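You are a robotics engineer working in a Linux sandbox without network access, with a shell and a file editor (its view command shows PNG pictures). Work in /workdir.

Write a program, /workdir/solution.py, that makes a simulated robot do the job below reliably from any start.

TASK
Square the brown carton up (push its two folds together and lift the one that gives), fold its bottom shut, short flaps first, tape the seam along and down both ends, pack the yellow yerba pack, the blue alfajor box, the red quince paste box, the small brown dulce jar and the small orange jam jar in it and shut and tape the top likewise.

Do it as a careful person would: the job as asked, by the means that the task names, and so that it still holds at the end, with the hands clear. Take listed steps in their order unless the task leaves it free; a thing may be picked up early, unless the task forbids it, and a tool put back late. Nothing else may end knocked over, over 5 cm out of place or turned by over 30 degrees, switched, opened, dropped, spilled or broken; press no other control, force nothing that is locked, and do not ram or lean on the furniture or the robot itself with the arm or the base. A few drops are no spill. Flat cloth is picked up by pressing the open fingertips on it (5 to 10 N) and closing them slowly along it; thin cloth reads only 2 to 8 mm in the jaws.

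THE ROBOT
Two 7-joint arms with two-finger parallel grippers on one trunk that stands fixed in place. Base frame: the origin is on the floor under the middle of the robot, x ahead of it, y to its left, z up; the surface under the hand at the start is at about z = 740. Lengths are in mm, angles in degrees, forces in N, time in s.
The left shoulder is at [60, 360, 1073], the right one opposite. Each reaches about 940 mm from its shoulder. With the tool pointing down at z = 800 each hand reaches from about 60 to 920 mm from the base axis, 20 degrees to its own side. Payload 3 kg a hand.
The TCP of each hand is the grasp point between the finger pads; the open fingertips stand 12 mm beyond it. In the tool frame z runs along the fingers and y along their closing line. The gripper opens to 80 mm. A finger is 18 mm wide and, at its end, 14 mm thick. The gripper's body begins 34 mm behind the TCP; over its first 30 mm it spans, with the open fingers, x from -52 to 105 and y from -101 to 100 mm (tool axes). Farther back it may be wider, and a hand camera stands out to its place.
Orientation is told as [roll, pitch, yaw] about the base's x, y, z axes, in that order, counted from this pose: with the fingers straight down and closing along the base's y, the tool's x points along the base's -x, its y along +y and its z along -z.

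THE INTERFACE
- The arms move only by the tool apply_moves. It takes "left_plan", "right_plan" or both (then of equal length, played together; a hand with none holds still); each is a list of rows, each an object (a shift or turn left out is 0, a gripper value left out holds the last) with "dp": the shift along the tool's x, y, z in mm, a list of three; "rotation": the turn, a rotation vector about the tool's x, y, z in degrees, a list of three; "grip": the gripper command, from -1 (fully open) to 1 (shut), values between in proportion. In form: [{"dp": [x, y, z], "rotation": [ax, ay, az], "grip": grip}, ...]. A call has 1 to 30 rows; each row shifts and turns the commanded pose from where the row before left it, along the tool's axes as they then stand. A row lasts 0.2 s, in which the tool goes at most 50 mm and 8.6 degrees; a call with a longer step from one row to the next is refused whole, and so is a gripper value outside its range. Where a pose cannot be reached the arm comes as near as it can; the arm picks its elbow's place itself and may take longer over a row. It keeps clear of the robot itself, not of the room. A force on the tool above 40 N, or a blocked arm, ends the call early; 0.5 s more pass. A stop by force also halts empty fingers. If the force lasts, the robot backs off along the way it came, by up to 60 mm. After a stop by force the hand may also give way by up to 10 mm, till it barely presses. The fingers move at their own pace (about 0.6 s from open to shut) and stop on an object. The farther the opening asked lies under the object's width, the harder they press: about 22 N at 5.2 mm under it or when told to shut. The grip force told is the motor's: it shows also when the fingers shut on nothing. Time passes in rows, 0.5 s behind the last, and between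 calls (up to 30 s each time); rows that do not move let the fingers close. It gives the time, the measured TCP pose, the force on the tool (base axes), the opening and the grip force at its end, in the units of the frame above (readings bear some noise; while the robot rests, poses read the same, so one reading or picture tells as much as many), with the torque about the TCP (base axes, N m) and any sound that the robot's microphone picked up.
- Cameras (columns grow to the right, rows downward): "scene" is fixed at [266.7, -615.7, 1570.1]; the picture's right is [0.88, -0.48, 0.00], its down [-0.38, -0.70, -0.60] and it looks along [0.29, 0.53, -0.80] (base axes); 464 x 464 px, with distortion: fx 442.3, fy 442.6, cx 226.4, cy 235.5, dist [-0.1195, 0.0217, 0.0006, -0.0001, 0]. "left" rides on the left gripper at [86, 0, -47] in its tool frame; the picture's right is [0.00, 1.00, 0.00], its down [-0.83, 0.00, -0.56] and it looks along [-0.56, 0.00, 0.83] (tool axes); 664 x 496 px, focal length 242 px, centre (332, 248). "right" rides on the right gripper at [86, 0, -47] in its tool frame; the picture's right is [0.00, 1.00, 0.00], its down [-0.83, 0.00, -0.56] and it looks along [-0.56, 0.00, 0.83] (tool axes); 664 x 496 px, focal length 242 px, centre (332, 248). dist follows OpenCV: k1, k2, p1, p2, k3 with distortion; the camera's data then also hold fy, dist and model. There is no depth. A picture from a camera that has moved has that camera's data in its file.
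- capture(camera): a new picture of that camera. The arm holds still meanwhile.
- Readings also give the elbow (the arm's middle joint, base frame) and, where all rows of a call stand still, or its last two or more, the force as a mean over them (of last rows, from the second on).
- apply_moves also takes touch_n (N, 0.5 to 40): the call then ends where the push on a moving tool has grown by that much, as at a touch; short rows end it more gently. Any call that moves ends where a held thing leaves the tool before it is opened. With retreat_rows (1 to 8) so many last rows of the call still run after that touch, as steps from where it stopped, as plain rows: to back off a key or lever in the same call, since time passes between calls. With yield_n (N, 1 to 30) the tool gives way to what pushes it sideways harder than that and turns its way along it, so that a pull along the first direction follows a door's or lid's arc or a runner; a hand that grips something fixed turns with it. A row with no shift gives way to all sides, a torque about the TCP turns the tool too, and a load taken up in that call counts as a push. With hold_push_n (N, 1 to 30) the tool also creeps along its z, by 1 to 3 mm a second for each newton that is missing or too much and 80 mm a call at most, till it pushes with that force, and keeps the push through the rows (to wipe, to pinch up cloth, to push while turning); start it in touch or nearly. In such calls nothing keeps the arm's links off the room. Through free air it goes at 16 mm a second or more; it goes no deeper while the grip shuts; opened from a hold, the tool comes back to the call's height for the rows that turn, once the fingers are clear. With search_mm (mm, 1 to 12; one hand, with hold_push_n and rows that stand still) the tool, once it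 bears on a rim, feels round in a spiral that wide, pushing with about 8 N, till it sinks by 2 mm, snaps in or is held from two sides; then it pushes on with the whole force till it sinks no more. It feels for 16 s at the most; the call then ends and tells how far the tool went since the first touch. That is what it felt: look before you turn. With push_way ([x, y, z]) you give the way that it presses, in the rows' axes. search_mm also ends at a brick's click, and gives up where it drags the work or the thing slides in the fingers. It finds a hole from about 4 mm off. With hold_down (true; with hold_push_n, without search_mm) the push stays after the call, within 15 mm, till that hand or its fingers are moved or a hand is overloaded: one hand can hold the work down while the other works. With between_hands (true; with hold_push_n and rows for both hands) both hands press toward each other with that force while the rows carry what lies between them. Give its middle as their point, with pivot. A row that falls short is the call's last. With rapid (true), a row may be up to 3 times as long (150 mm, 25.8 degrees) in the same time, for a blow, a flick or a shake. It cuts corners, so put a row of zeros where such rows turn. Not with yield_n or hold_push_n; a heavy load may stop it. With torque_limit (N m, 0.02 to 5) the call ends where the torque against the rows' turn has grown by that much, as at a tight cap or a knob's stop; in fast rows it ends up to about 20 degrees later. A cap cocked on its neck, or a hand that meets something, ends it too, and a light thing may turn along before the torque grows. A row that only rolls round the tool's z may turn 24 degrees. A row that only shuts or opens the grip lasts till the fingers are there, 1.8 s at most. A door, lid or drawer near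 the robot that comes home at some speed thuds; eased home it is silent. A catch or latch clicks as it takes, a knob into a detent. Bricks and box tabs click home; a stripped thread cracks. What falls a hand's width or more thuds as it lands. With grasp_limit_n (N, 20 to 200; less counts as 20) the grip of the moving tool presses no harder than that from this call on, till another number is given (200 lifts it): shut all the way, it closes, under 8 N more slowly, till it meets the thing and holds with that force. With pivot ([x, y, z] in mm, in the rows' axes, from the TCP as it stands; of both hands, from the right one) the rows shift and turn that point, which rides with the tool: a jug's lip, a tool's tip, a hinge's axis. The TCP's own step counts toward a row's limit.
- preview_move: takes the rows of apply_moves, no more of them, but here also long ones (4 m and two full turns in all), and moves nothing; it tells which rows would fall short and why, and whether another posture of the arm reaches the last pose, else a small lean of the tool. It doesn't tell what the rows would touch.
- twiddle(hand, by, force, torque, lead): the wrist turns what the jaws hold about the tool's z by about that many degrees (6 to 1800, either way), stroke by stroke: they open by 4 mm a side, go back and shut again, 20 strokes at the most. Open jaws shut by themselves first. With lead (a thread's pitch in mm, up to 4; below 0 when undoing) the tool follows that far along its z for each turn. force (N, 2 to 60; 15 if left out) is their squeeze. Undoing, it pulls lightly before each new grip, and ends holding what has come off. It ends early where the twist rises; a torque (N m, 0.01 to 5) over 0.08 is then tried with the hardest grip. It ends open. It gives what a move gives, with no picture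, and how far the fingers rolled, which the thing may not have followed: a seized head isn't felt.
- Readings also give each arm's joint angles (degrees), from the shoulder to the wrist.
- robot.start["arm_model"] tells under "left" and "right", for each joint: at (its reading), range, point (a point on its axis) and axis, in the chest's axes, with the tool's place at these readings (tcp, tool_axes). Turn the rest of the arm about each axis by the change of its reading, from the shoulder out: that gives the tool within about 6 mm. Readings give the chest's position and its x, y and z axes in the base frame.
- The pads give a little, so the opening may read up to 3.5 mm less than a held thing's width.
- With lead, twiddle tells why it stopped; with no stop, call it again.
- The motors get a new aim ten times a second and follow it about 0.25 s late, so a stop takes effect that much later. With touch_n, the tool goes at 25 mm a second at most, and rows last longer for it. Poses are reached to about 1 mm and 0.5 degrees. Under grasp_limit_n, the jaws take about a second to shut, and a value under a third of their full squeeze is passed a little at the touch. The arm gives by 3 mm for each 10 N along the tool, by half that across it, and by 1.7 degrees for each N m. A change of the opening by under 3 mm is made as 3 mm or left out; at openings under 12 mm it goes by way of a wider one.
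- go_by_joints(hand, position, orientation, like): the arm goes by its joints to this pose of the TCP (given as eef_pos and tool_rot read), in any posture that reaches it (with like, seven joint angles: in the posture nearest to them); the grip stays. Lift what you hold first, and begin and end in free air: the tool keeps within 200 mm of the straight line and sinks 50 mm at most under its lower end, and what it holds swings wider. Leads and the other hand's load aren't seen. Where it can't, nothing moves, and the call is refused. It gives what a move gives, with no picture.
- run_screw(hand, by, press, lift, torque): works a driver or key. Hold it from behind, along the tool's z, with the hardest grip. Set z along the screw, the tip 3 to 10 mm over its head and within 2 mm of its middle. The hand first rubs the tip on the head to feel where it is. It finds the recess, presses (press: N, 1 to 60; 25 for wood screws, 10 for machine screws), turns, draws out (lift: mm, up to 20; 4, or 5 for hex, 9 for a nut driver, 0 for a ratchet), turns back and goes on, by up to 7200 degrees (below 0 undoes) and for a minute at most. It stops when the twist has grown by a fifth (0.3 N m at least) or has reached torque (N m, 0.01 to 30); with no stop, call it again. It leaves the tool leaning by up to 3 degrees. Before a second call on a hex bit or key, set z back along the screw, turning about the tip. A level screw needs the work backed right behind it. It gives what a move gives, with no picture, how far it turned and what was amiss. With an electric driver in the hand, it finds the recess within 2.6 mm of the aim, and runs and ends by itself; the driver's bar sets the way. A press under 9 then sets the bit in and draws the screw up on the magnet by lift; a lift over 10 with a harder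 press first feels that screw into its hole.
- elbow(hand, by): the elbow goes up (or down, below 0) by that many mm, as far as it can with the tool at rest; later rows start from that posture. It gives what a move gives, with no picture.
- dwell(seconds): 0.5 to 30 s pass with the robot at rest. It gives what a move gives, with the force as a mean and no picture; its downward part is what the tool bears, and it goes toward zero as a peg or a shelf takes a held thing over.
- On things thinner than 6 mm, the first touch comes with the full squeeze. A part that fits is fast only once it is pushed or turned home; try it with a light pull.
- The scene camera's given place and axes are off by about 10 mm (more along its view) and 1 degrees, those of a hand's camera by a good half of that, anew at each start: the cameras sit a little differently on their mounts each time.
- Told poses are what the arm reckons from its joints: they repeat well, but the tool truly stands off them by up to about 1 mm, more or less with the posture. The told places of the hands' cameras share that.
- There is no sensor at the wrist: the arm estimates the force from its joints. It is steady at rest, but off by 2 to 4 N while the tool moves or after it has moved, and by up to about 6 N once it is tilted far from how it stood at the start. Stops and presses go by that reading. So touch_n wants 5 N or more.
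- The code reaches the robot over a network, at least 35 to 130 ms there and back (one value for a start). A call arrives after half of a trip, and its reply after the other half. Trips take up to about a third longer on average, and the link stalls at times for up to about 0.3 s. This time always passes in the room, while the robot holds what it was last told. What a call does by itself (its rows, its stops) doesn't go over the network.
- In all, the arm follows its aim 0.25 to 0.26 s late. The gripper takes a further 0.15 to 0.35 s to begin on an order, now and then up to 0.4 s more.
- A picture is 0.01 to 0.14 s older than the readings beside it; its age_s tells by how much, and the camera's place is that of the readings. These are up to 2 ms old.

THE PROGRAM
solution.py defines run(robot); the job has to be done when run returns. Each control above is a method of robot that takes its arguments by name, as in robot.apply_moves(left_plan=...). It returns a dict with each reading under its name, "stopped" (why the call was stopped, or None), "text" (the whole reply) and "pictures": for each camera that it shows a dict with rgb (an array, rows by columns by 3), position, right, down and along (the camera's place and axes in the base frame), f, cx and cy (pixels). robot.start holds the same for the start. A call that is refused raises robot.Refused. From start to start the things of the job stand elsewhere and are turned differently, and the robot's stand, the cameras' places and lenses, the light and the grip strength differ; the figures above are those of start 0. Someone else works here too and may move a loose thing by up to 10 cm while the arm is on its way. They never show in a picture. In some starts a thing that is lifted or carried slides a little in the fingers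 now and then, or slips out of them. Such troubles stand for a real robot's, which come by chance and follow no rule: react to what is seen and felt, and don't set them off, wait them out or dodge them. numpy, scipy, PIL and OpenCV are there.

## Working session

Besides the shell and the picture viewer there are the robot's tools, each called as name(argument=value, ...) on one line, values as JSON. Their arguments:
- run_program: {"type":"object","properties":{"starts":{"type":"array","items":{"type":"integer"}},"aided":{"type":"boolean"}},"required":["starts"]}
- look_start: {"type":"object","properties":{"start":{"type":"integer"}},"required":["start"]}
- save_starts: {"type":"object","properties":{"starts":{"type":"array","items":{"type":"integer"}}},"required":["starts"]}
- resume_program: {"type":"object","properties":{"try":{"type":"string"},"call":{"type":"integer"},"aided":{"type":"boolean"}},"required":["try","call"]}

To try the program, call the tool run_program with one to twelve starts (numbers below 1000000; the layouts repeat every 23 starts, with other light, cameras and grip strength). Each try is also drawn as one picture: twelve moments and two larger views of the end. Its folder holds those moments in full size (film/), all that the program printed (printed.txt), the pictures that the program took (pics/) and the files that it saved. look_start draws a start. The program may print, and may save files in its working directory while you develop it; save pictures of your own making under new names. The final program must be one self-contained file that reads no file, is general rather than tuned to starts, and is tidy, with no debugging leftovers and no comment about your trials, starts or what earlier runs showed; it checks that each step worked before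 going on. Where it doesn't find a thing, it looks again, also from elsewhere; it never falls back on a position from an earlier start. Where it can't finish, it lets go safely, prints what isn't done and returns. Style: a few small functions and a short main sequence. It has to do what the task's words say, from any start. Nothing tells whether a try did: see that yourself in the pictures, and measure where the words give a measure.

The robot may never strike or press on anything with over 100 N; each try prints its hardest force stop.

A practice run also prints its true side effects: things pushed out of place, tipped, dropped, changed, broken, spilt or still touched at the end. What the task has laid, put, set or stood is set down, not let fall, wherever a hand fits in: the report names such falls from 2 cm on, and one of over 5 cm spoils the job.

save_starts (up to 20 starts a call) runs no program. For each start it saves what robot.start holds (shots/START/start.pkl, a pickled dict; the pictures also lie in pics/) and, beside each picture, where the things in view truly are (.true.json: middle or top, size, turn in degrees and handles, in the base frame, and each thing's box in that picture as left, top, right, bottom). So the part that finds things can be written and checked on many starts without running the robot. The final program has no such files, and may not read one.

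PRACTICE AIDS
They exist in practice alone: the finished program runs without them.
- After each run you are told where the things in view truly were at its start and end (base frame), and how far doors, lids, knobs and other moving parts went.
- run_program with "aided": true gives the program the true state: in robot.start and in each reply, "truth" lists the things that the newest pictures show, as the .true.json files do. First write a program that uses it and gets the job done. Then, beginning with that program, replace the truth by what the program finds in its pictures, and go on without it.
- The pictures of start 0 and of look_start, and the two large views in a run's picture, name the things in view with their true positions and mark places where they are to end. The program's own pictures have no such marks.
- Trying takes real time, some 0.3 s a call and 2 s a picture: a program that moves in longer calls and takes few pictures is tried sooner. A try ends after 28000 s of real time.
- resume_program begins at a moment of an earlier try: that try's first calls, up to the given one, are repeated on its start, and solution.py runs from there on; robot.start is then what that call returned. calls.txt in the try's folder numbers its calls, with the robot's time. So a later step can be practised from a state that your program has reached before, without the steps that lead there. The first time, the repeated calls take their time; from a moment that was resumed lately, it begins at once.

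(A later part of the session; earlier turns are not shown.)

```bash
cd /workdir/dev/src; cat a_base.py
```

```text
import cv2
import numpy as np
from scipy.optimize import least_squares
from scipy.spatial.transform import Rotation

HANDS = ('left', 'right')


class Trouble(Exception):
    """A step did not work."""


# ---------------------------------------------------------------- poses (4 x 4, mm and degrees)

def shift(x=0.0, y=0.0, z=0.0):
    pose = np.eye(4)
    pose[:3, 3] = x, y, z
    return pose


def spin(vector):
    pose = np.eye(4)
    pose[:3, :3] = Rotation.from_rotvec(vector, degrees=True).as_matrix()
    return pose


def rx(a): return spin([a, 0, 0])
def ry(a): return spin([0, a, 0])
def rz(a): return spin([0, 0, a])
def sin(a): return np.sin(np.radians(a))
def cos(a): return np.cos(np.radians(a))
def inv(pose): return np.linalg.inv(pose)
def norm(v): return np.linalg.norm(v, axis=-1)
def unit(v): return v / norm(v)[..., None]
def dot(a, b): return (a * b).sum(-1)
def wrap(a, period=360): return (a + period / 2) % period - period / 2
def heading(pose): return np.degrees(np.arctan2(pose[1, 0], pose[0, 0]))
def rotvec(pose): return Rotation.from_matrix(pose[:3, :3]).as_rotvec(degrees=True)
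def apply(pose, points): return np.asarray(points, float) @ pose[:3, :3].T + pose[:3, 3]
def place(x, y, z, yaw): return shift(x, y, z) @ rz(yaw)


DOWN = ry(180)                      # fingers down, closing along y, camera towards -x
MIRROR = np.diag([1.0, -1.0, 1.0, 1.0])


def blend(a, b, f):
    pose = a @ spin(f * rotvec(inv(a) @ b))
    pose[:3, 3] = a[:3, 3] + f * (b[:3, 3] - a[:3, 3])
    return pose


def refine(plan, step, turn):
    """Splits the legs of a plan {hand: poses} evenly, for all its hands alike."""
    out = {hand: [poses[0]] for hand, poses in plan.items()}
    for k in range(1, len(next(iter(plan.values())))):
        legs = [inv(poses[k - 1]) @ poses[k] for poses in plan.values()]
        n = int(max(max(norm(leg[:3, 3]) / step, norm(rotvec(leg)) / turn) for leg in legs)) + 1
        for hand, poses in plan.items():
            out[hand] += [blend(poses[k - 1], poses[k], i / n) for i in range(1, n + 1)]
    return out


def pair(frames, poses):
    """The left hand takes these poses in these frames, the right one their mirror images."""
    frames = frames if isinstance(frames, list) else [frames] * len(poses)
    return {'left': [f @ p for f, p in zip(frames, poses)],
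            'right': [f @ MIRROR @ p @ MIRROR for f, p in zip(frames, poses)]}


def part(plan, start, stop=None):
    return {hand: poses[start:stop] for hand, poses in plan.items()}


# ---------------------------------------------------------------- the arms

SHOULDER = np.array([60.0, -360.0, 1073.0])         # of the right arm; the left is its mirror image
LOW = np.array([-164, -99, -164, 6, -164, -33, -209.0])
HIGH = np.array([164, 99, 164, 174, 164, 179, 119.0])
HAND_BALLS = np.array([[0, y, z, 24] for y in (-78, -39, 0, 39, 78) for z in (-57, -85)]
                      + [[0, y, -8, 18] for y in (-40, 0, 40)]
                      + [[86, 0, -70, 21], [50, 0, -88, 14], [-35, 0, -62, 18], [44, -44, -125, 30],
                         [0, 0, -135, 45], [0, 0, -170, 46], [0, 0, -207, 50]], float)


def sided(hand, pose):
    return MIRROR @ pose @ MIRROR if hand == 'left' else pose


def links(hand, q):
    """Elbows, wrists and tool poses for rows of joint angles."""
    def turned(axes, angles): return Rotation.from_euler(axes, angles, degrees=True).as_matrix()
    upper = turned('ZYZ', q[:, :3])
    elbow = SHOULDER + upper @ [82.5, 0, 316]
    fore = upper @ turned('Y', q[:, 3:4])
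    wrist = elbow + fore @ [-82.5, 0, 384]
    head = fore @ turned('ZY', q[:, 4:6])
    tool = np.tile(np.eye(4), (len(q), 1, 1))
    tool[:, :3, :3], tool[:, :3, 3] = head @ turned('Z', q[:, 6:]), wrist + head @ [-88, 0, 207]
    side = [1, -1, 1] if hand == 'left' else 1
    return elbow * side, wrist * side, sided(hand, tool)


def postures(hand, pose):
    """The joint angles that reach a pose, for many values of the last joint."""
    def angle(a, b, axis): return np.degrees(np.arctan2(dot(np.cross(a, b), axis), dot(a, b)))
    x, y, z, p = sided(hand, pose)[:3].T
    q7 = np.arange(LOW[6] + 1, HIGH[6], 4.0)
    offset = np.outer(cos(q7), x) - np.outer(sin(q7), y)
    a6 = np.cross(z, offset)
    reach = p - 207 * z + 88 * offset - SHOULDER
    r, upper, fore = norm(reach), np.hypot(316, 82.5), np.hypot(384, 82.5)
    bend1, bend2 = np.arctan2(82.5, 316), np.arctan2(82.5, 384)
    found = []
    with np.errstate(invalid='ignore'):
        q4 = 180 + np.degrees(bend1 + bend2 - np.arccos((upper ** 2 + fore ** 2 - r ** 2) / (2 * upper * fore)))
        along = unit(reach - a6 * dot(reach, a6)[:, None])
        c = np.cos(np.arccos((fore ** 2 + r ** 2 - upper ** 2) / (2 * fore * r)) + bend2) * r / dot(reach, along)
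        for sign in (1, -1):
            a5 = along * c[:, None] + sign * np.cross(a6, along) * np.sqrt(1 - c * c)[:, None]
            a4 = unit(np.cross(reach, a5))
            a3 = a5 * cos(q4)[:, None] - np.cross(a4, a5) * sin(q4)[:, None]
            for front in (1, -1):
                q1 = np.degrees(np.arctan2(front * a3[:, 1], front * a3[:, 0]))
                a2 = np.column_stack([-sin(q1), cos(q1), 0 * q1])
                found.append(np.column_stack([q1, front * np.degrees(np.arccos(a3[:, 2])), angle(a2, a4, a3), q4,
                                              angle(a4, a6, a5), angle(a5, z[None], a6), q7]))
        q = np.vstack(found)
        return q[((q > LOW) & (q < HIGH)).all(1) & (np.abs(q[:, 0]) < 115)]


def balls(hand, q, load=()):
    """Balls that cover an arm, its hand and the load: centres (rows of q, balls, 3) and radii."""
    elbow, wrist, tool = links(hand, q)
    local = np.vstack([HAND_BALLS, *load])
    on_hand = np.einsum('nij,bj->nbi', tool[:, :3, :3], local[:, :3]) + tool[:, None, :3, 3]
    on_arm = np.stack([wrist + (elbow - wrist) * f for f in np.linspace(0, 1, 6)], 1)
    return np.concatenate([on_hand, on_arm], 1), np.concatenate([local[:, 3], np.full(6, 70.0)])


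def block(pose, xs, ys, zs, pad=0):
    """An obstacle: a box in the given frame, padded all round."""
    low, high = np.array([xs, ys, zs], float).T
    return inv(pose @ shift(*(low + high) / 2)), (high - low) / 2, pad


def clearance(points, radii, blocks):
    """The least gap between each row of balls and the obstacles."""
    gap = np.full(points.shape[:-2], 1e3)
    for to_local, half, pad in blocks:
        d = np.abs(apply(to_local, points)) - half
        gap = np.minimum(gap, (norm(np.maximum(d, 0)) + np.minimum(d.max(-1), 0) - radii - pad).min(-1))
    return gap


BODY = [block(np.eye(4), (-200, 130), (-250, 250), (0, 1100)), block(np.eye(4), (-200, 140), (-450, 450), (0, 950)),
        *(block(np.eye(4), (60, 60), (y, y), (740, 1073), 120) for y in (-360, 360))]


def best_chain(hand, poses, blocks, load=(), near=None):
    """The postures along a path that keep farthest from joint limits and obstacles: (margin, postures)."""
    rows = []
    for pose in refine({hand: poses}, 90, 15)[hand]:
        q = postures(hand, pose)
        if not len(q):
            return -99, None
        points, radii = balls(hand, q, load)
        arm = clearance(points[:, -6:], radii[-6:], blocks + BODY)
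        merit = np.minimum.reduce([np.minimum(q - LOW, HIGH - q).min(1), q[:, 3] - 35, arm, (points[:, -1, 2] - 1000) / 4])
        state = np.column_stack([q[:, 3:], points[:, -1] / 4])
        cost = 0.02 * np.abs(q[:, :3]).sum(1) + (1400 - points[:, -1, 2]) / 60 - 0.1 * merit
        if rows:
            _, last, last_merit, last_cost, _ = rows[-1]
            jump = np.abs(state[:, None] - last[None]).max(2)
            through = np.where(jump < 30, np.minimum(last_merit[None], merit[:, None]), -99)
            total = last_cost[None] + cost[:, None] + 0.1 * jump
            back = (np.minimum(through, 25) - 0.02 * total).argmax(1)
            merit, cost = through[np.arange(len(q)), back], total[np.arange(len(q)), back]
        else:
            back = np.zeros(len(q), int)
            cost = cost + (0 if near is None else 0.2 * np.abs(q - near).max(1))
        rows.append((q, state, merit, cost, back))
    k = (np.minimum(rows[-1][2], 25) - 0.02 * rows[-1][3]).argmax()
    margin, chain = rows[-1][2][k], []
    for q, _, _, _, back in rows[::-1]:
        chain.insert(0, q[k])
        k = back[k]
    return margin, np.array(chain)


def hand_gap(poses, blocks, load=()):
    local = np.vstack([HAND_BALLS, *load])
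    return clearance(np.array([apply(p, local[:, :3]) for p in poses]), local[:, 3], blocks).min()


class Rig:
    """The robot: readings, straight moves, planned travel and pictures."""

    def __init__(self, robot):
        self.robot = robot
        self.load = {hand: () for hand in HANDS}
        self.mount = {hand: np.eye(4) for hand in HANDS}
        self.read(robot.start)
        self.aim = dict(self.pose)

    def read(self, reply):
        self.reply = reply
        self.pose = {hand: shift(*reply[hand + '_eef_pos']) @ rz(yaw) @ ry(pitch) @ rx(roll) @ DOWN
                     for hand in HANDS for roll, pitch, yaw in [reply[hand + '_tool_rot']]}
        self.q, self.force, self.opening = ({hand: np.array(reply[f'{hand}_{key}'], float) for hand in HANDS}
                                            for key in ('joint angles', 'wrist_force', 'opening'))
        return reply

    def move(self, plan, step=40, turn=7, **options):
        """Follows {hand: poses} in straight legs. Returns what was heard; a touch (touch_n) ends it early."""
        path = refine({hand: [self.aim[hand], *poses] for hand, poses in plan.items()}, step, turn)
        heard = ''
        for k in range(0, len(next(iter(path.values()))) - 1, 30):
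            rows = {}
            for hand, poses in part(path, k, k + 31).items():
                legs = [inv(a) @ b for a, b in zip(poses, poses[1:])]
                rows[hand + '_plan'] = [{'dp': leg[:3, 3].tolist(), 'rotation': rotvec(leg).tolist()} for leg in legs]
                self.aim[hand] = poses[-1]
            reply = self.read(self.robot.apply_moves(**rows, **options))
            heard += ''.join(line for line in reply['text'].splitlines() if line.startswith('heard'))
            errors = [inv(self.aim[hand]) @ self.pose[hand] for hand in plan]
            if reply['stopped'] or any(norm(e[:3, 3]) > 18 or norm(rotvec(e)) > 8 for e in errors):
                self.aim.update({hand: self.pose[hand] for hand in plan})
                if 'touch_n' in options and reply['stopped']:
                    break
                raise Trouble(reply['stopped'] or 'an arm fell short of its aim')
        return heard

    def nudge(self, hands, offset, **options):
        """Shifts hands along the base's axes."""
        return self.move({hand: [shift(*offset) @ self.aim[hand]] for hand in hands}, **options)

    def grip(self, hands, opening, limit=200):
        rows = {hand + '_plan': [{'grip': float(np.clip(1 - opening / 40, -1, 1))}] for hand in hands}
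        self.read(self.robot.apply_moves(**rows, grasp_limit_n=limit))

    def rest(self, seconds):
        self.read(self.robot.dwell(seconds=seconds))

    def gaps(self, hand, q, blocks):
        """The least gaps to the obstacles and to the other arm, for rows of joint angles."""
        other = HANDS[hand == 'left']
        points, radii = balls(hand, q, self.load[hand])
        others, sizes = balls(other, self.q[other][None], self.load[other])
        upper = np.linspace(sided(other, shift(*SHOULDER))[:3, 3], others[0, -1], 5)
        between = norm(points[:, :, None] - np.vstack([others[0], upper])) - radii[:, None] - np.append(sizes, [75] * 5)
        return clearance(points, radii, blocks + BODY), between.min((1, 2))

    def route(self, hand, goal, blocks, apart):
        """Joint angles along a free way to the goal, if there is one: two trees grow towards each other."""
        start, rng = self.q[hand], np.random.default_rng(apart)
        ends = list(zip((start, goal), *self.gaps(hand, np.array([start, goal]), blocks)))

        def advance(a, b):
            way = np.linspace(a, b, int(np.abs(b - a).max() / 2.5) + 2)
            need = np.min([np.array(gaps)[:, None] - 3 + np.abs(way - end).max(1) / 2 for end, *gaps in ends], 0)
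            free = (np.array(self.gaps(hand, way, blocks)) > np.minimum(need, [[35], [apart]])).all(0)
            return b if free.all() else way[max(free.argmin() - 2, 0)]

        trees = [[start]], [[goal]]
        for attempt in range(1500):
            target = start + (goal - start) * rng.random() + rng.normal(0, min(attempt, 10 + attempt / 20), 7)
            target = np.clip(target, LOW + 8, HIGH - 8)
            for tree in trees[::-1] if attempt % 2 else trees:
                path = tree[norm(np.array([p[-1] for p in tree]) - target).argmin()]
                target = advance(path[-1], target)
                tree.append(path + [target])
            if norm(trees[0][-1][-1] - trees[1][-1][-1]) == 0:
                stops, way = trees[0][-1][1:] + trees[1][-1][-2::-1], [start]
                while stops:
                    k = max([0] + [k for k, stop in enumerate(stops) if advance(way[-1], stop) is stop])
                    way += list(np.linspace(way[-1], stops[k], int(np.abs(stops[k] - way[-1]).max() / 35) + 2)[1:])
                    stops = stops[k + 1:]
                return way[1:]
        return []

    def travel(self, hand, poses, blocks, work=None):
        """Goes round the obstacles to the first pose, in a posture from which the others can be followed."""
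        outward = np.array([0, 40 if hand == 'left' else -40, 15])
        for apart in (70, 95, 120):
            for _ in range(4):
                if self.gaps(hand, self.q[hand][None], [])[1] < apart:
                    self.nudge([hand], outward)
            for k in range(7):
                margin, chain = best_chain(hand, [shift(*k * outward) @ poses[0], *poses],
                                           blocks if work is None else work, self.load[hand], self.q[hand])
                if margin < -5:
                    raise Trouble(f'a place is out of the {hand} arm\'s reach')
                if self.gaps(hand, chain[:1], [])[1] > apart:
                    break
            way = self.route(hand, chain[0], blocks, apart)
            if way and all(self.hop(hand, q) for q in way):
                return self.move({hand: poses[:1]})
        raise Trouble(f'the {hand} arm finds no free way')

    def hop(self, hand, q):
        pose = links(hand, q[None])[2][0]
        r = (pose @ DOWN)[:3, :3]
        yaw = np.degrees(np.arctan2(r[1, 0], r[0, 0]))
        r = rz(-yaw)[:3, :3] @ r
        angles = [np.degrees(np.arctan2(-r[1, 2], r[1, 1])), np.degrees(np.arctan2(-r[2, 0], r[0, 0])), yaw]
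        try:
            reply = self.read(self.robot.go_by_joints(hand=hand, position=pose[:3, 3].tolist(),
                                                      orientation=[float(a) for a in angles], like=q.tolist()))
        except self.robot.Refused:
            return False
        self.aim[hand] = self.pose[hand] if reply['stopped'] else pose
        if reply['stopped']:
            raise Trouble(reply['stopped'])
        return True
```

```bash
cd /workdir/dev/src; for f in x_dev.py t_clamp.py t_gun.py t_pack.py t_square.py t_tape.py t_top.py e20a.py e21h.py e21k.py e22b.py; do echo "#### $f"; cat $f; done
```

```text
#### x_dev.py
import json, os
np.set_printoptions(suppress=True, precision=1, linewidth=200)
def truth(rep, name):
    for t in rep.get('truth', []):
        if t['name'] == name: return t
def flaps(rep):
    out = []
    for t in rep.get('truth', []):
        n = t['name']
        if n == 'brown carton': out.append(f"C{[round(x) for x in t['centre']]} y{t['yaw']:.0f} t{t['tilt']}")
        elif n == 'brown carton inside': out.append(f"I{[round(x) for x in t['top']]}")
        elif n in ('brown carton left wall', 'brown carton right wall'): out.append(f"w={t['now']:.0f}")
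        elif n.startswith('brown carton') and n.endswith('flap'): out.append(n.split()[3][0].upper() + n.split()[2][0] + f"={t['now']:.0f}")
    return ' '.join(sorted(set(out)))
def say(rig, *a): print(*a, rig.force["left"].round(0), rig.force["right"].round(0), flaps(rig.reply).replace("Bb=90 ", "").replace("Bf=90 ", "").replace("Bl=90 ", "").replace("Br=90 ", ""))
def snap(rig, *cams):
    for c in cams: rep = rig.robot.capture(camera=c)
    return rep
def world2():
    T = np.eye(4)
    return [block(T, (348, 1148), (-800, 400), (600, 740)), block(place(805, -190, 740, -2) @ ry(36), (0, 150), (-210, 210), (0, 328)),
            block(place(709, 69, 740, -112), (-75, 75), (-140, 135), (0, 75)), block(place(579, -635, 740, 0), (-153, 153), (-62, 62), (0, 58))]
def site_of(rep):
    """True carton frame from its inside."""
    t = truth(rep, 'brown carton inside'); c = truth(rep, 'brown carton')
    return place(*t['top'][:2], 740, wrap(c['yaw'], 180))
_hop = Rig.hop
def _loud_hop(self, hand, q):
    ok = _hop(self, hand, q)
    if not ok: print('REFUSED', hand, self.q['left'].round(), self.q['right'].round(), q.round(), np.round(self.gaps(hand, np.linspace(self.q[hand], q, 4), [])).tolist())
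    return ok
Rig.hop = _loud_hop
_move = Rig.move
def _loud_move(self, plan, **k):
    try: return _move(self, plan, **k)
    except Trouble: print('TROUBLE', [l[:260] for l in self.reply['text'].splitlines() if 'short' in l or 'stop' in l][:2], self.q['left'].round(), self.q['right'].round(), [np.round(self.gaps(h, self.q[h][None], [])).ravel().tolist() for h in HANDS]); raise
Rig.move = _loud_move
#### t_clamp.py
def clamp_pose(half, roll):
    lean = 14 * cos(roll)
    return shift(0, half + 9 * abs(sin(lean))) @ ry(roll) @ rx(lean - 90) @ rz(90) @ DOWN @ shift(0, 0, -12)


def clamp_plan(start, end, size, contact, roll, turn):
    """Clamp a box of this size standing at start, turn it about y, and set it down at end."""
    half, top = size[1] / 2, np.hypot(size[0], size[2]) / 2 + 15 if turn else size[2] / 2 + 5
    low = size[0] / 2 if turn == 90 else size[2] / 2
    stations = [(0, size[2] / 2, 22), (0, size[2] / 2, 6), (0, size[2] / 2, -4.5)]
    stations += [(f, top, -4.5) for f in np.linspace(0, 1, 13)] + [(1, low + 8, -4.5), (1, low - 1, -4.5), (1, low - 1, 22)]
    frames = [blend(start, end, f) @ shift(*apply(shift(0, 0, z) @ ry(turn * f), contact)) for f, z, _ in stations]
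    return pair(frames, [clamp_pose(half + gap, roll + turn * f) for f, _, gap in stations])
def score(plan, blocks):
    return [round(best_chain(h, plan[h], blocks)[0]) for h in plan], [round(hand_gap(plan[h], blocks)) for h in plan]
#### t_gun.py
GRASP = shift(-45, -17, 0) @ DOWN
GUN_BALLS = [np.array([*apply(inv(GRASP), b[:3]), b[3]]) for b in
             [(-138, -17, 0, 20), (-100, -17, 0, 20), (35, 9, 0, 60), (95, -20, 0, 42), (135, -42, 0, 36)]]
def roller(a, z, tilt): return shift(a, 0, z) @ ry(90 - tilt) @ rx(90) @ shift(-141.5, 50.5, 0) @ GRASP
def carton_block(site, size=(247, 167, 184)): return block(site, (-size[0] / 2, size[0] / 2), (-size[1] / 2, size[1] / 2), (0, size[2]))
def clamp(rig, plan, W, here):
    rig.grip(HANDS, 50)
    for hand in HANDS:
        rig.travel(hand, [shift(0, 0, 130) @ plan[hand][0]] + plan[hand], W + [here], W)
    rig.move(part(plan, 0, 2)); say(rig, 'near')
    rig.move(part(plan, 2, 3), step=3); say(rig, 'clamped')
    rig.move(part(plan, 3, 4), step=15); say(rig, 'lifted')
    rig.move(part(plan, 4, 10), step=25, turn=5); say(rig, 'half')
    rig.move(part(plan, 10, -2), step=25, turn=5); say(rig, 'turned')
    rig.move(part(plan, -2, -1), step=3); say(rig, 'down')
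    rig.move(part(plan, -1), step=6); say(rig, 'free')
    rig.nudge(HANDS, (0, 0, 130))
#### t_pack.py
def best(hand, options, blocks, load=()):
    return max(options, key=lambda poses: min(best_chain(hand, poses, blocks, load)[0], 30))
def pinch_slide(rig, start, end, top, W):
    def plan(cam):
        hold = shift(0, 81.75, top - 18) @ rz(cam) @ DOWN
        return [shift(0, 0, 60) @ start @ hold] + [blend(start, end, f) @ hold for f in np.linspace(0, 1, 9)] + [shift(0, 0, 60) @ end @ hold]
    poses = best('left', [plan(0), plan(180)], W)
    rig.grip(['left'], 40); rig.travel('left', poses, W + [carton_block(start, (247, 167, top))], W)
    rig.move({'left': poses[1:2]}, step=20); rig.grip(['left'], 0, 20); rig.move({'left': poses[2:-1]}, step=15); rig.grip(['left'], 30); rig.move({'left': poses[-1:]})
def spread_pose(r, angle, hinge=103):
    """A fingertip on the inside of the left long flap, which leans out by the angle."""
    return shift(0, 81.75, hinge) @ rx(-angle) @ shift(0, -2, r) @ rx(angle - 8) @ rz(-90) @ DOWN @ shift(-9, 0, -12)
def spread(rig, site, W, most):
    plan = pair(site, [shift(0, 80, 90) @ spread_pose(58, -12), shift(0, 0, 50) @ spread_pose(58, -12)] + [spread_pose(58, a) for a in (-12, *np.linspace(0, most, 6))])
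    rig.grip(HANDS, 50)
    for hand in HANDS: rig.travel(hand, plan[hand], W + [carton_block(site)], W)
    rig.move(part(plan, 1, 3), step=20)
    for k in range(3, 9): rig.move(part(plan, k, k + 1), step=7); say(rig, 'spread', k)
    rig.move(pair(site, [spread_pose(58, most / 2), spread_pose(58, 5), shift(0, 0, 90) @ spread_pose(58, 5)]), step=15); say(rig, 'left')
ITEMS = {'yellow yerba pack': (115, 55, 60), 'blue alfajor box': (110, 52, 52), 'red quince paste box': (75, 32, 45), 'small brown dulce jar': (51, 51, 68), 'small orange jam jar': (51, 51, 68)}
def slot(site, x, y, z, tilt, side=1):
    """A frame in the carton with x across it (the camera looks from y = side) and its underside swung to +x."""
    return site @ shift(x, y, z) @ ry(-tilt) @ rz(-90 * side)
def where(rig, site, name):
    t = truth(rig.reply, name)
    return (apply(inv(site), t['centre']).round(0), round(wrap(t['yaw'] - heading(site), 180)), t['tilt']) if t else None
def pack(rig, site, W, name, item, x, tilt, options, shove=()):
    L, w, h = ITEMS[name]; hand = 'left'; depth = 6 if L > 100 else 4
    z = 3.5 + (h - depth) * cos(tilt) + w / 2 * abs(sin(tilt))
    found = []
    for y, pitch, side in options:
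        hold = ry(pitch) @ DOWN
        way = [slot(site, 0, y, 290, 0, side) @ hold, slot(site, 0, y, 120, 0, side) @ hold, slot(site, x, y, z + 12, tilt, side) @ hold, slot(site, x, y, z - 4, tilt, side) @ hold]
        m = best_chain(hand, way, W)[0]
        for a in (0, 180) if L > w else range(0, 360, 30):
            for lean in (0, 6, -6, 12, -12) if L > w else (0,):
                grasp = item @ rz(a) @ shift(0, 0, -depth - abs(lean) / 4) @ rx(lean) @ hold
                poses = [grasp @ shift(0, 0, -60), grasp, shift(-20, 10, 110) @ grasp]
                found.append((min(m, best_chain(hand, poses, W[:2])[0], 20) - abs(lean) / 2 - abs(pitch - options[0][1]) / 10, a, lean, y, pitch, side, poses, way, hold))
    m, a, lean, y, pitch, side, poses, way, hold = max(found, key=lambda f: f[0]); print(name, round(m), a, lean, y, pitch, side)
    C = [block(site, (-124, 124), (-128, 128), (0, 184))]
    rig.grip([hand], min(w + 20, 80)); rig.travel(hand, poses, W + C, W[:2] + C)
    rig.move({hand: poses[1:2]}, step=20); rig.grip([hand], 0, 20); o = rig.opening[hand]
    rig.move({hand: poses[2:]}, step=20); t = truth(rig.reply, name); print('lifted', o, rig.opening[hand], t and (apply(inv(rig.pose[hand] @ inv(hold)), t['centre']).round(0), t['tilt']))
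    rig.load[hand] = [np.array([*apply(inv(hold), (s * (L - w) / 2, 0, depth - h / 2)), 40]) for s in (-1, 0, 1)]
    rig.travel(hand, way, W + C, W)
    rig.move({hand: way[1:3]}, step=20, turn=4)
    rig.move({hand: way[3:]}, step=3, touch_n=6); say(rig, 'down', round(rig.pose[hand][2, 3] - 740 - z), where(rig, site, name))
    rig.grip([hand], w + 8); rig.load[hand] = ()
    rig.move({hand: [rig.aim[hand] @ shift(0, 0, -25), slot(site, x / 2, y, h + 40, 0, side) @ hold]}, step=15); say(rig, 'free', where(rig, site, name))
    if shove:
        (x0, t0, z0), (x1, t1, z1), opening = shove; hold = ry(12) @ DOWN; y = -8 * side
        rig.grip([hand], 0)
        rig.move({hand: [slot(site, x0, y, h + 30, t0, side) @ hold, slot(site, x0, y, z0, t0, side) @ hold]}, step=10); say(rig, 'behind', where(rig, site, name))
        rig.move({hand: [slot(site, x1, y, z1, t1, side) @ hold]}, step=5, turn=4); say(rig, 'shoved', where(rig, site, name))
        if opening:
            rig.grip([hand], opening / 2); rig.grip([hand], opening); say(rig, 'pushed', where(rig, site, name), rig.opening[hand]); rig.grip([hand], 40)
    rig.move({hand: [slot(site, 0, y, 120, 0, side) @ hold, slot(site, 0, y, 240, 0, side) @ hold]})
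    rep = rig.robot.capture(camera=hand); print(where(rig, site, name), flaps(rep))
    return place(*(np.array(truth(rep, 'brown carton left top flap')['centre']) + truth(rep, 'brown carton right top flap')['centre'])[:2] / 2, 740, truth(rep, 'brown carton')['yaw'])
#### t_square.py
def drag_plan(start, end):
    press = shift(0, -80, 18) @ DOWN
    return [shift(0, 0, 90) @ start @ press, shift(0, 0, 20) @ start @ press, *(blend(start, end, f) @ press for f in np.linspace(0, 1, 5)), shift(0, 0, 90) @ end @ press]
def fold_push(y, z, lean, camera=1):
    """The edges of both left fingertips against a fold at (y, z); the camera is outside (1) or inside (-1)."""
    return shift(0, y, z) @ rx(-lean) @ rz(-90 * camera) @ DOWN @ shift(9 * camera, 0, -12)
def slid(angle): return 160 * (1 - cos(np.clip(angle, 55, 90)))
def straddle(angle, press, back=0):
    """One right finger on the upper wall, the other behind the fold."""
    y = -120 - slid(angle) - 160 * cos(angle) - max(1, (3.5 - 12 * cos(angle)) / sin(angle)) - back
    return shift(0, y, 160 * sin(angle) - 8.5 - press) @ rx(15) @ DOWN @ shift(0, 30, -12)
def lift_plan(flat):
    def left(angle, gap, up=0):
        lean = max(5, angle - 33)
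        return flat @ fold_push(160 * cos(angle) - 40 + gap, 3 + 18 * sin(lean - 5) + up, lean, -1)
    def right(angle, gap, up=0, out=0):
        return flat @ MIRROR @ fold_push(280 + gap + out, max(3, 160 * sin(angle) - 2) + up, -14) @ MIRROR
    steps = [(0, 14, 100), (0, 14, 14), (0, 14, 0), (0, -1, 0), (2, -7, 0), (6, -8, 0), (15, -5, 0), (30, -3, 0), (45, -1, 0), (55, 0, 0)]
    return {'left': [left(*s) for s in steps] + [left(55, 0), left(55, 0), left(55, 20), left(55, 50, 120)],
            'right': [right(*s) for s in steps] + [right(a, 160 * (cos(a) - cos(55)), up, out) for a, up, out in ((40, 0, 0), (25, 0, 5), (25, 0, 15), (25, 120, 15))]}
def raise_plan(flat):
    def stop(angle, gap=0, up=0):
        lean = max(4, angle - 58)
        return flat @ fold_push(120 - slid(angle) + gap, 3 + 18 * sin(lean - 4) + up, lean)
    angles = [25, 35, 50, 62, 75, 85, 93]
    right = [straddle(25, -90, 12), straddle(25, -30, 12), straddle(25, 0, 12)] + [straddle(a, 2.5 * (a > 80)) for a in angles]
    return {'left': [stop(0, 14, 100), stop(0, 14, 14), stop(0, 14)] + [stop(a) for a in angles] + [stop(93, 25, 25), stop(80, 70, 130), stop(70, 170, 230)],
            'right': [flat @ p for p in right + right[-1:] * 3]}
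#### t_tape.py
def tape_way(top):
    """Gun poses in the carton's frame: up the far end, along the seam, down the near end, and the cut."""
    stations = [(175, top + 30, 0), (150, top - 54, 0), (128, top - 54, 0), (128, top - 3, 0)]
    stations += [(120 + 8 * cos(a), top - 3 + 13.5 * sin(a), 0) for a in (30, 60, 90)] + [(40, top + 10.5, 0), (-110, top + 10.5, 36)]
    stations += [(-120 - 9 * sin(a), top - 3 + 13.5 * cos(a), 40 + a / 6) for a in (0, 30, 60, 90)]
    stations += [(-129, top - 54, 55), (-131, top - 54, 36), (-165, top - 54, 36), (-175, top + 20, 36)]
    return [roller(*s) for s in stations]
def hold_way(top, along):
    return [shift(along, 0, top + z) @ DOWN for z in (110, 50, 4)]
def tape(rig, site, top, W):
    C = [block(site, (-124, 124), (-84, 84), (0, top + 50))]
    way = [site @ p for p in tape_way(top)]; first, second = ([site @ p for p in hold_way(top, a)] for a in (-80, 65))
    rig.grip(['left'], 80); rig.travel('left', first, W + C, W)
    rig.move({'left': first[1:]}, step=8); say(rig, 'held')
    rig.travel('right', way, W + C, W)
    def run(a, b, **k): print(a, rig.move({'right': way[a:b]}, **k).count('rip'), end=' '); say(rig, rig.reply['text'].count('snap'))
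    run(1, 2, step=20); run(2, 3, step=3); run(3, 4, step=5); run(4, 7, step=3); run(7, 8, step=8)
    aside = site @ shift(-60, 190, top + 90) @ DOWN
    rig.move({'left': [first[1], aside]}, step=20)
    run(8, 9, step=8, turn=3)
    rig.travel('left', second, W + C, W); rig.move({'left': second[1:]}, step=8); say(rig, 'held')
    run(9, 13, step=3, turn=3); run(13, 14, step=5); run(14, 15, turn=2); run(15, 17, step=10)
    rig.move({'left': second[:1]})
def look(rig, hand, eye, target, W):
    z = unit(np.array(target, float) - eye); x = unit(np.cross(z, [0, 0, 1.])); want = np.eye(4); want[:3] = np.column_stack([-x, -np.cross(z, x), z, eye])
    cam = np.eye(4); cam[:3, :3] = Rotation.from_matrix(np.array([[0, 1, 0], [-0.83, 0, -0.56], [-0.56, 0, 0.83]]).T).as_matrix(); cam[:3, 3] = 86, 0, -47
    rig.travel(hand, [want @ inv(cam)], W); return rig.robot.capture(camera=hand)
#### t_top.py
def on_flap(half, hinge, r, angle, across=0):
    """A point on the outside of the flap hinged at y = half, folded in by the angle."""
    return shift(across, half, hinge) @ rx(angle) @ shift(0, 2, r) @ rx(-angle)
def end_push(r, angle, lean, cam, hinge, across=0):
    """The inner finger of the open hand on a short flap (frame: y towards that end, camera towards x = cam)."""
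    return on_flap(121.5, hinge, r, angle, across) @ rx(-lean) @ rz(90 + 90 * cam) @ DOWN @ shift(0, 0, -11) @ rz(90 + 90 * cam) @ shift(0, 50, 0) @ rz(-90 - 90 * cam)
def side_push(r, angle, hinge, lean=30):
    k = np.clip((angle - 30) / 60, 0, 1)
    return on_flap(81.75, hinge, r, angle) @ rx(-lean) @ rz(-90) @ DOWN @ shift(9 - 16 * k, 0, -11)
def bridge(r, angle, cam, hinge, across=50, pitch=22):
    """The outer finger of the open hand on a short flap, the other one reaching over the middle."""
    return on_flap(121.5, hinge, r, angle, across * cam) @ shift(0, -41 - 6 * angle / 90, 0) @ rz(90 + 90 * cam) @ ry(pitch) @ DOWN @ shift(8, 0, -11)
def arms_gap(chains):
    n = max(len(c) for c in chains.values()); P = {}
    for h, c in chains.items(): P[h] = balls(h, c[np.linspace(0, len(c) - 1, n).round().astype(int)])
    return (norm(P['left'][0][:, :, None] - P['right'][0][:, None]) - P['left'][1][:, None] - P['right'][1]).min()
#### e20a.py
def wall(rig):
    c = truth(rig.reply, 'brown carton'); w = [t for t in rig.reply['truth'] if t['name'] in ('brown carton left wall', 'brown carton right wall')]
    return (c and (c['centre'], c['yaw'], c['tilt'])), w and w[0]['now'], rig.force['left'].round(0), rig.force['right'].round(0)
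def run(robot):
    rig = Rig(robot); W = world2()
    def flat_now(): c = truth(rig.reply, 'brown carton'); return place(*c['centre'][:2], 740, c['yaw'] + 90)
    flat = flat_now(); goal = place(530, -215, 740, 8)
    way = drag_plan(flat, goal); rig.travel('right', way, W); rig.move({'right': way[1:2]}, step=25); rig.move({'right': way[2:3]}, step=4)
    rig.move({'right': way[3:-1]}, step=12, turn=3); rig.move({'right': way[-1:]}); print('dragged', *wall(rig))
    flat = flat_now(); lift, upright = lift_plan(flat), raise_plan(flat)
    over = [flat @ straddle(a, 2.5) for a in (100, 110, 125, 140, 150)]; back = [flat @ straddle(a, 0) for a in (130, 110)] + [flat @ straddle(100, -8, 15), flat @ straddle(95, -90, 30)]
    print(score(lift, W[1:]), score(upright, W[1:]), score({'right': over + back}, W))
    rig.grip(['left'], 50); rig.grip(['right'], 60)
    for h in HANDS: rig.travel(h, lift[h], W)
    rig.move(part(lift, 1, 2), step=25)
    for k in range(2, 13): rig.move(part(lift, k, k + 1), step=5); k in (3, 4, 5, 6, 9, 12) and print(k, *wall(rig))
    rig.move(part(lift, 13)); C = [block(flat, (-130, 130), (-340, 40), (0, 110))]
    rig.travel('left', upright['left'], W + C, W); rig.travel('right', upright['right'] + over + back, W + C, W)
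    rig.move(part(upright, 1, 2), step=25); rig.move(part(upright, 2, 3), step=6); print('on', *wall(rig))
    for k in range(3, 10): rig.move(part(upright, k, k + 1), step=6); k > 5 and print(k, *wall(rig))
    rig.move(part(upright, 10), step=20); print('clear', *wall(rig))
    for p in over: rig.move({'right': [p]}, step=6); print(*wall(rig))
    rig.move({'right': back}, step=10); rig.rest(5); print('rest', *wall(rig)); rig.rest(25); print('rest', *wall(rig))
    snap(rig, 'left', 'right', 'scene')
#### e21h.py
def run(robot):
    rig = Rig(robot); W = world2(); site = place(523.5, -194.5, 740, 15)
    P = {'yellow yerba pack': (721, 64), 'blue alfajor box': (806, 29), 'red quince paste box': (596, 115), 'small brown dulce jar': (671, 140), 'small orange jam jar': (632, 44)}
    B = [(-8, 12, 1), (0, 25, 1)]
    S = [(-38, -22, B, ((0, 0, 46), (-12, -8, 46), 80)), (24, 10, B, ((-22, -10, 50), (14, 0, 44), 70)), (-24, -10, B, ((10, 0, 41), (-12, 0, 41), 0)),
         (15, 0, [(-30, -5, 1)]), (15, 0, [(30, 25, 1)])]
    for (name, p), s in zip(P.items(), S):
        site = pack(rig, site, W, name, place(*p, 745 + ITEMS[name][2], -112), *s)
#### e21k.py
def run(robot):
    rig = Rig(robot); W = world2(); W.pop(2); site = place(504, -200.5, 740, 15); C = [block(site, (-124, 124), (-128, 128), (0, 184))]
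    far, near = site @ rz(-90), site @ rz(90)
    st = [(-18, -18, 66, -8), (0, 0, 66, -8), (20, 20, 64, -3), (40, 40, 60, 2), (40, 70, 52, 8), (40, 97, 45, 12), (65, 97, 45, 12), (88, 97, 45, 12)]
    plan = {'left': [far @ bridge(70 + 3 * max(a, 0) / 90, a, -1, 99, 50, 6) for a, _, _, _ in st],
            'right': [near @ end_push(r, b, lean, -1, 99, -12) for _, b, r, lean in st]}
    for h in plan: plan[h].insert(0, shift(0, 0, 70) @ plan[h][0])
    away = [site @ shift(x, y, z) @ inv(site) @ plan['right'][-1] for x, y, z in ((-10, -5, 30), (-20, -55, 75), (-20, -150, 115))]
    B = [site @ rz(180) @ side_push(68, a, 103, 42) for a in (-50, -30, -10, 10, 30, 45)]; B.insert(0, shift(0, -20, 90) @ B[0])
    B2 = [site @ rz(180) @ side_push(r, a, 103, 42) for r, a in ((60, 70), (50, 85), (48, 95))]
    A = [site @ side_push(r, a, 103, 42) for r, a in ((68, -50), (68, -30), (68, 0), (68, 30), (58, 60), (50, 85), (48, 95))]
    out = [site @ shift(0, y, z) @ inv(site) @ plan['left'][-1] for y, z in ((10, 50), (80, 130))] + [shift(0, 0, 90) @ A[0]]
    print(score({'right': plan['right'] + away, 'left': plan['left'] + out + A}, W), score({'right': B + B2}, W))
    rig.grip(HANDS, 80)
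    rig.travel('left', plan['left'] + out + A, W + C, W); rig.travel('right', plan['right'] + away, W + C, W)
    rig.move(part(plan, 1, 2), step=20)
    rig.move(part(plan, 2), step=7); say(rig, 'short')
    rig.move({'right': away}, step=10); say(rig, 'let go')
    rig.grip(['right'], 50); rig.travel('right', B + B2, W + C, W)
    rig.move({'right': B[1:]}, step=8); say(rig, 'B'); snap(rig, 'left', 'scene')
    rig.move({'left': out}, step=12); say(rig, 'out')
    rig.move({'right': B2}, step=8); say(rig, 'B shut')
    rig.grip(['left'], 50); rig.move({'left': A}, step=8); say(rig, 'A')
    rig.move(pair(site, [side_push(48, a, 103, 42) for a in (70, 50, 30)] + [shift(0, 60, 100) @ side_push(58, 20, 103, 42)]), step=12); say(rig, 'free')
    print(flaps(snap(rig, 'scene')))
    home = place(580, -635, 769, 0) @ GRASP; C = [block(site, (-124, 124), (-84, 84), (0, 160))]
    rig.grip(['right'], 55); rig.travel('right', [shift(0, 0, 90) @ home, home], W + C, W[:2])
    rig.move({'right': [home]}, step=15); rig.grip(['right'], 0); rig.nudge(['right'], (0, 0, 120)); rig.load['right'] = GUN_BALLS; W.pop()
    tape(rig, site, 104.75, W)
    rig.travel('right', [shift(0, 0, 120) @ home, home], W + C, W)
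    for e, t in (((-270, 130, 200), (-120, 0, 70)), ((0, 120, 330), (0, 0, 100)), ((250, 140, 200), (120, 0, 70))):
        rep = look(rig, 'left', apply(site, e), apply(site, t), W + C)
    print(flaps(rep))
#### e22b.py
def run(robot):
    rig = Rig(robot); W = world2(); W.pop(2); W.pop(); site = place(504, -200.5, 740, 15); top = 104.75; rig.load['right'] = GUN_BALLS
    C = [block(site, (-124, 124), (-84, 84), (0, top + 50))]
    first, second = ([site @ p for p in hold_way(top, a)] for a in (-80, 65)); rig.aim['left'] = first[-1]
    def go(a, z, t, step=4, turn=3):
        h = rig.move({'right': [site @ roller(a, top + z, t)]}, step=step, turn=turn)
        p = apply(inv(site) @ rig.pose['right'] @ inv(GRASP), (141.5, -50.5, 0)); g = truth(rig.reply, 'red tape gun')
        print(round(a), round(z), round(t), '|', round(p[0], 1), round(p[2] - top, 1), (inv(site)[:3, :3] @ rig.force['right']).round()[::2], rig.opening['right'], h[6:])
    rig.aim['left'] = second[-1]
    go(-122, 9, 42); go(-134, 6, 48); go(-139, -6, 55); go(-125, -8, 55)
    for z in (-20, -33, -46, -60): go(-125, z, 55)
    for t in (48, 43, 38): go(-127, -60, t)
    go(-165, -60, 38); go(-175, 20, 38, 20)
    rig.move({'left': second[:1]})
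    home = place(580, -635, 769, 0) @ GRASP
    rig.travel('right', [shift(0, 0, 120) @ home, home], W + C, W)
    for e, t in (((-270, 130, 200), (-120, 0, 70)),):
        rep = look(rig, 'left', apply(site, e), apply(site, t), W + C)
    print(flaps(rep))
```

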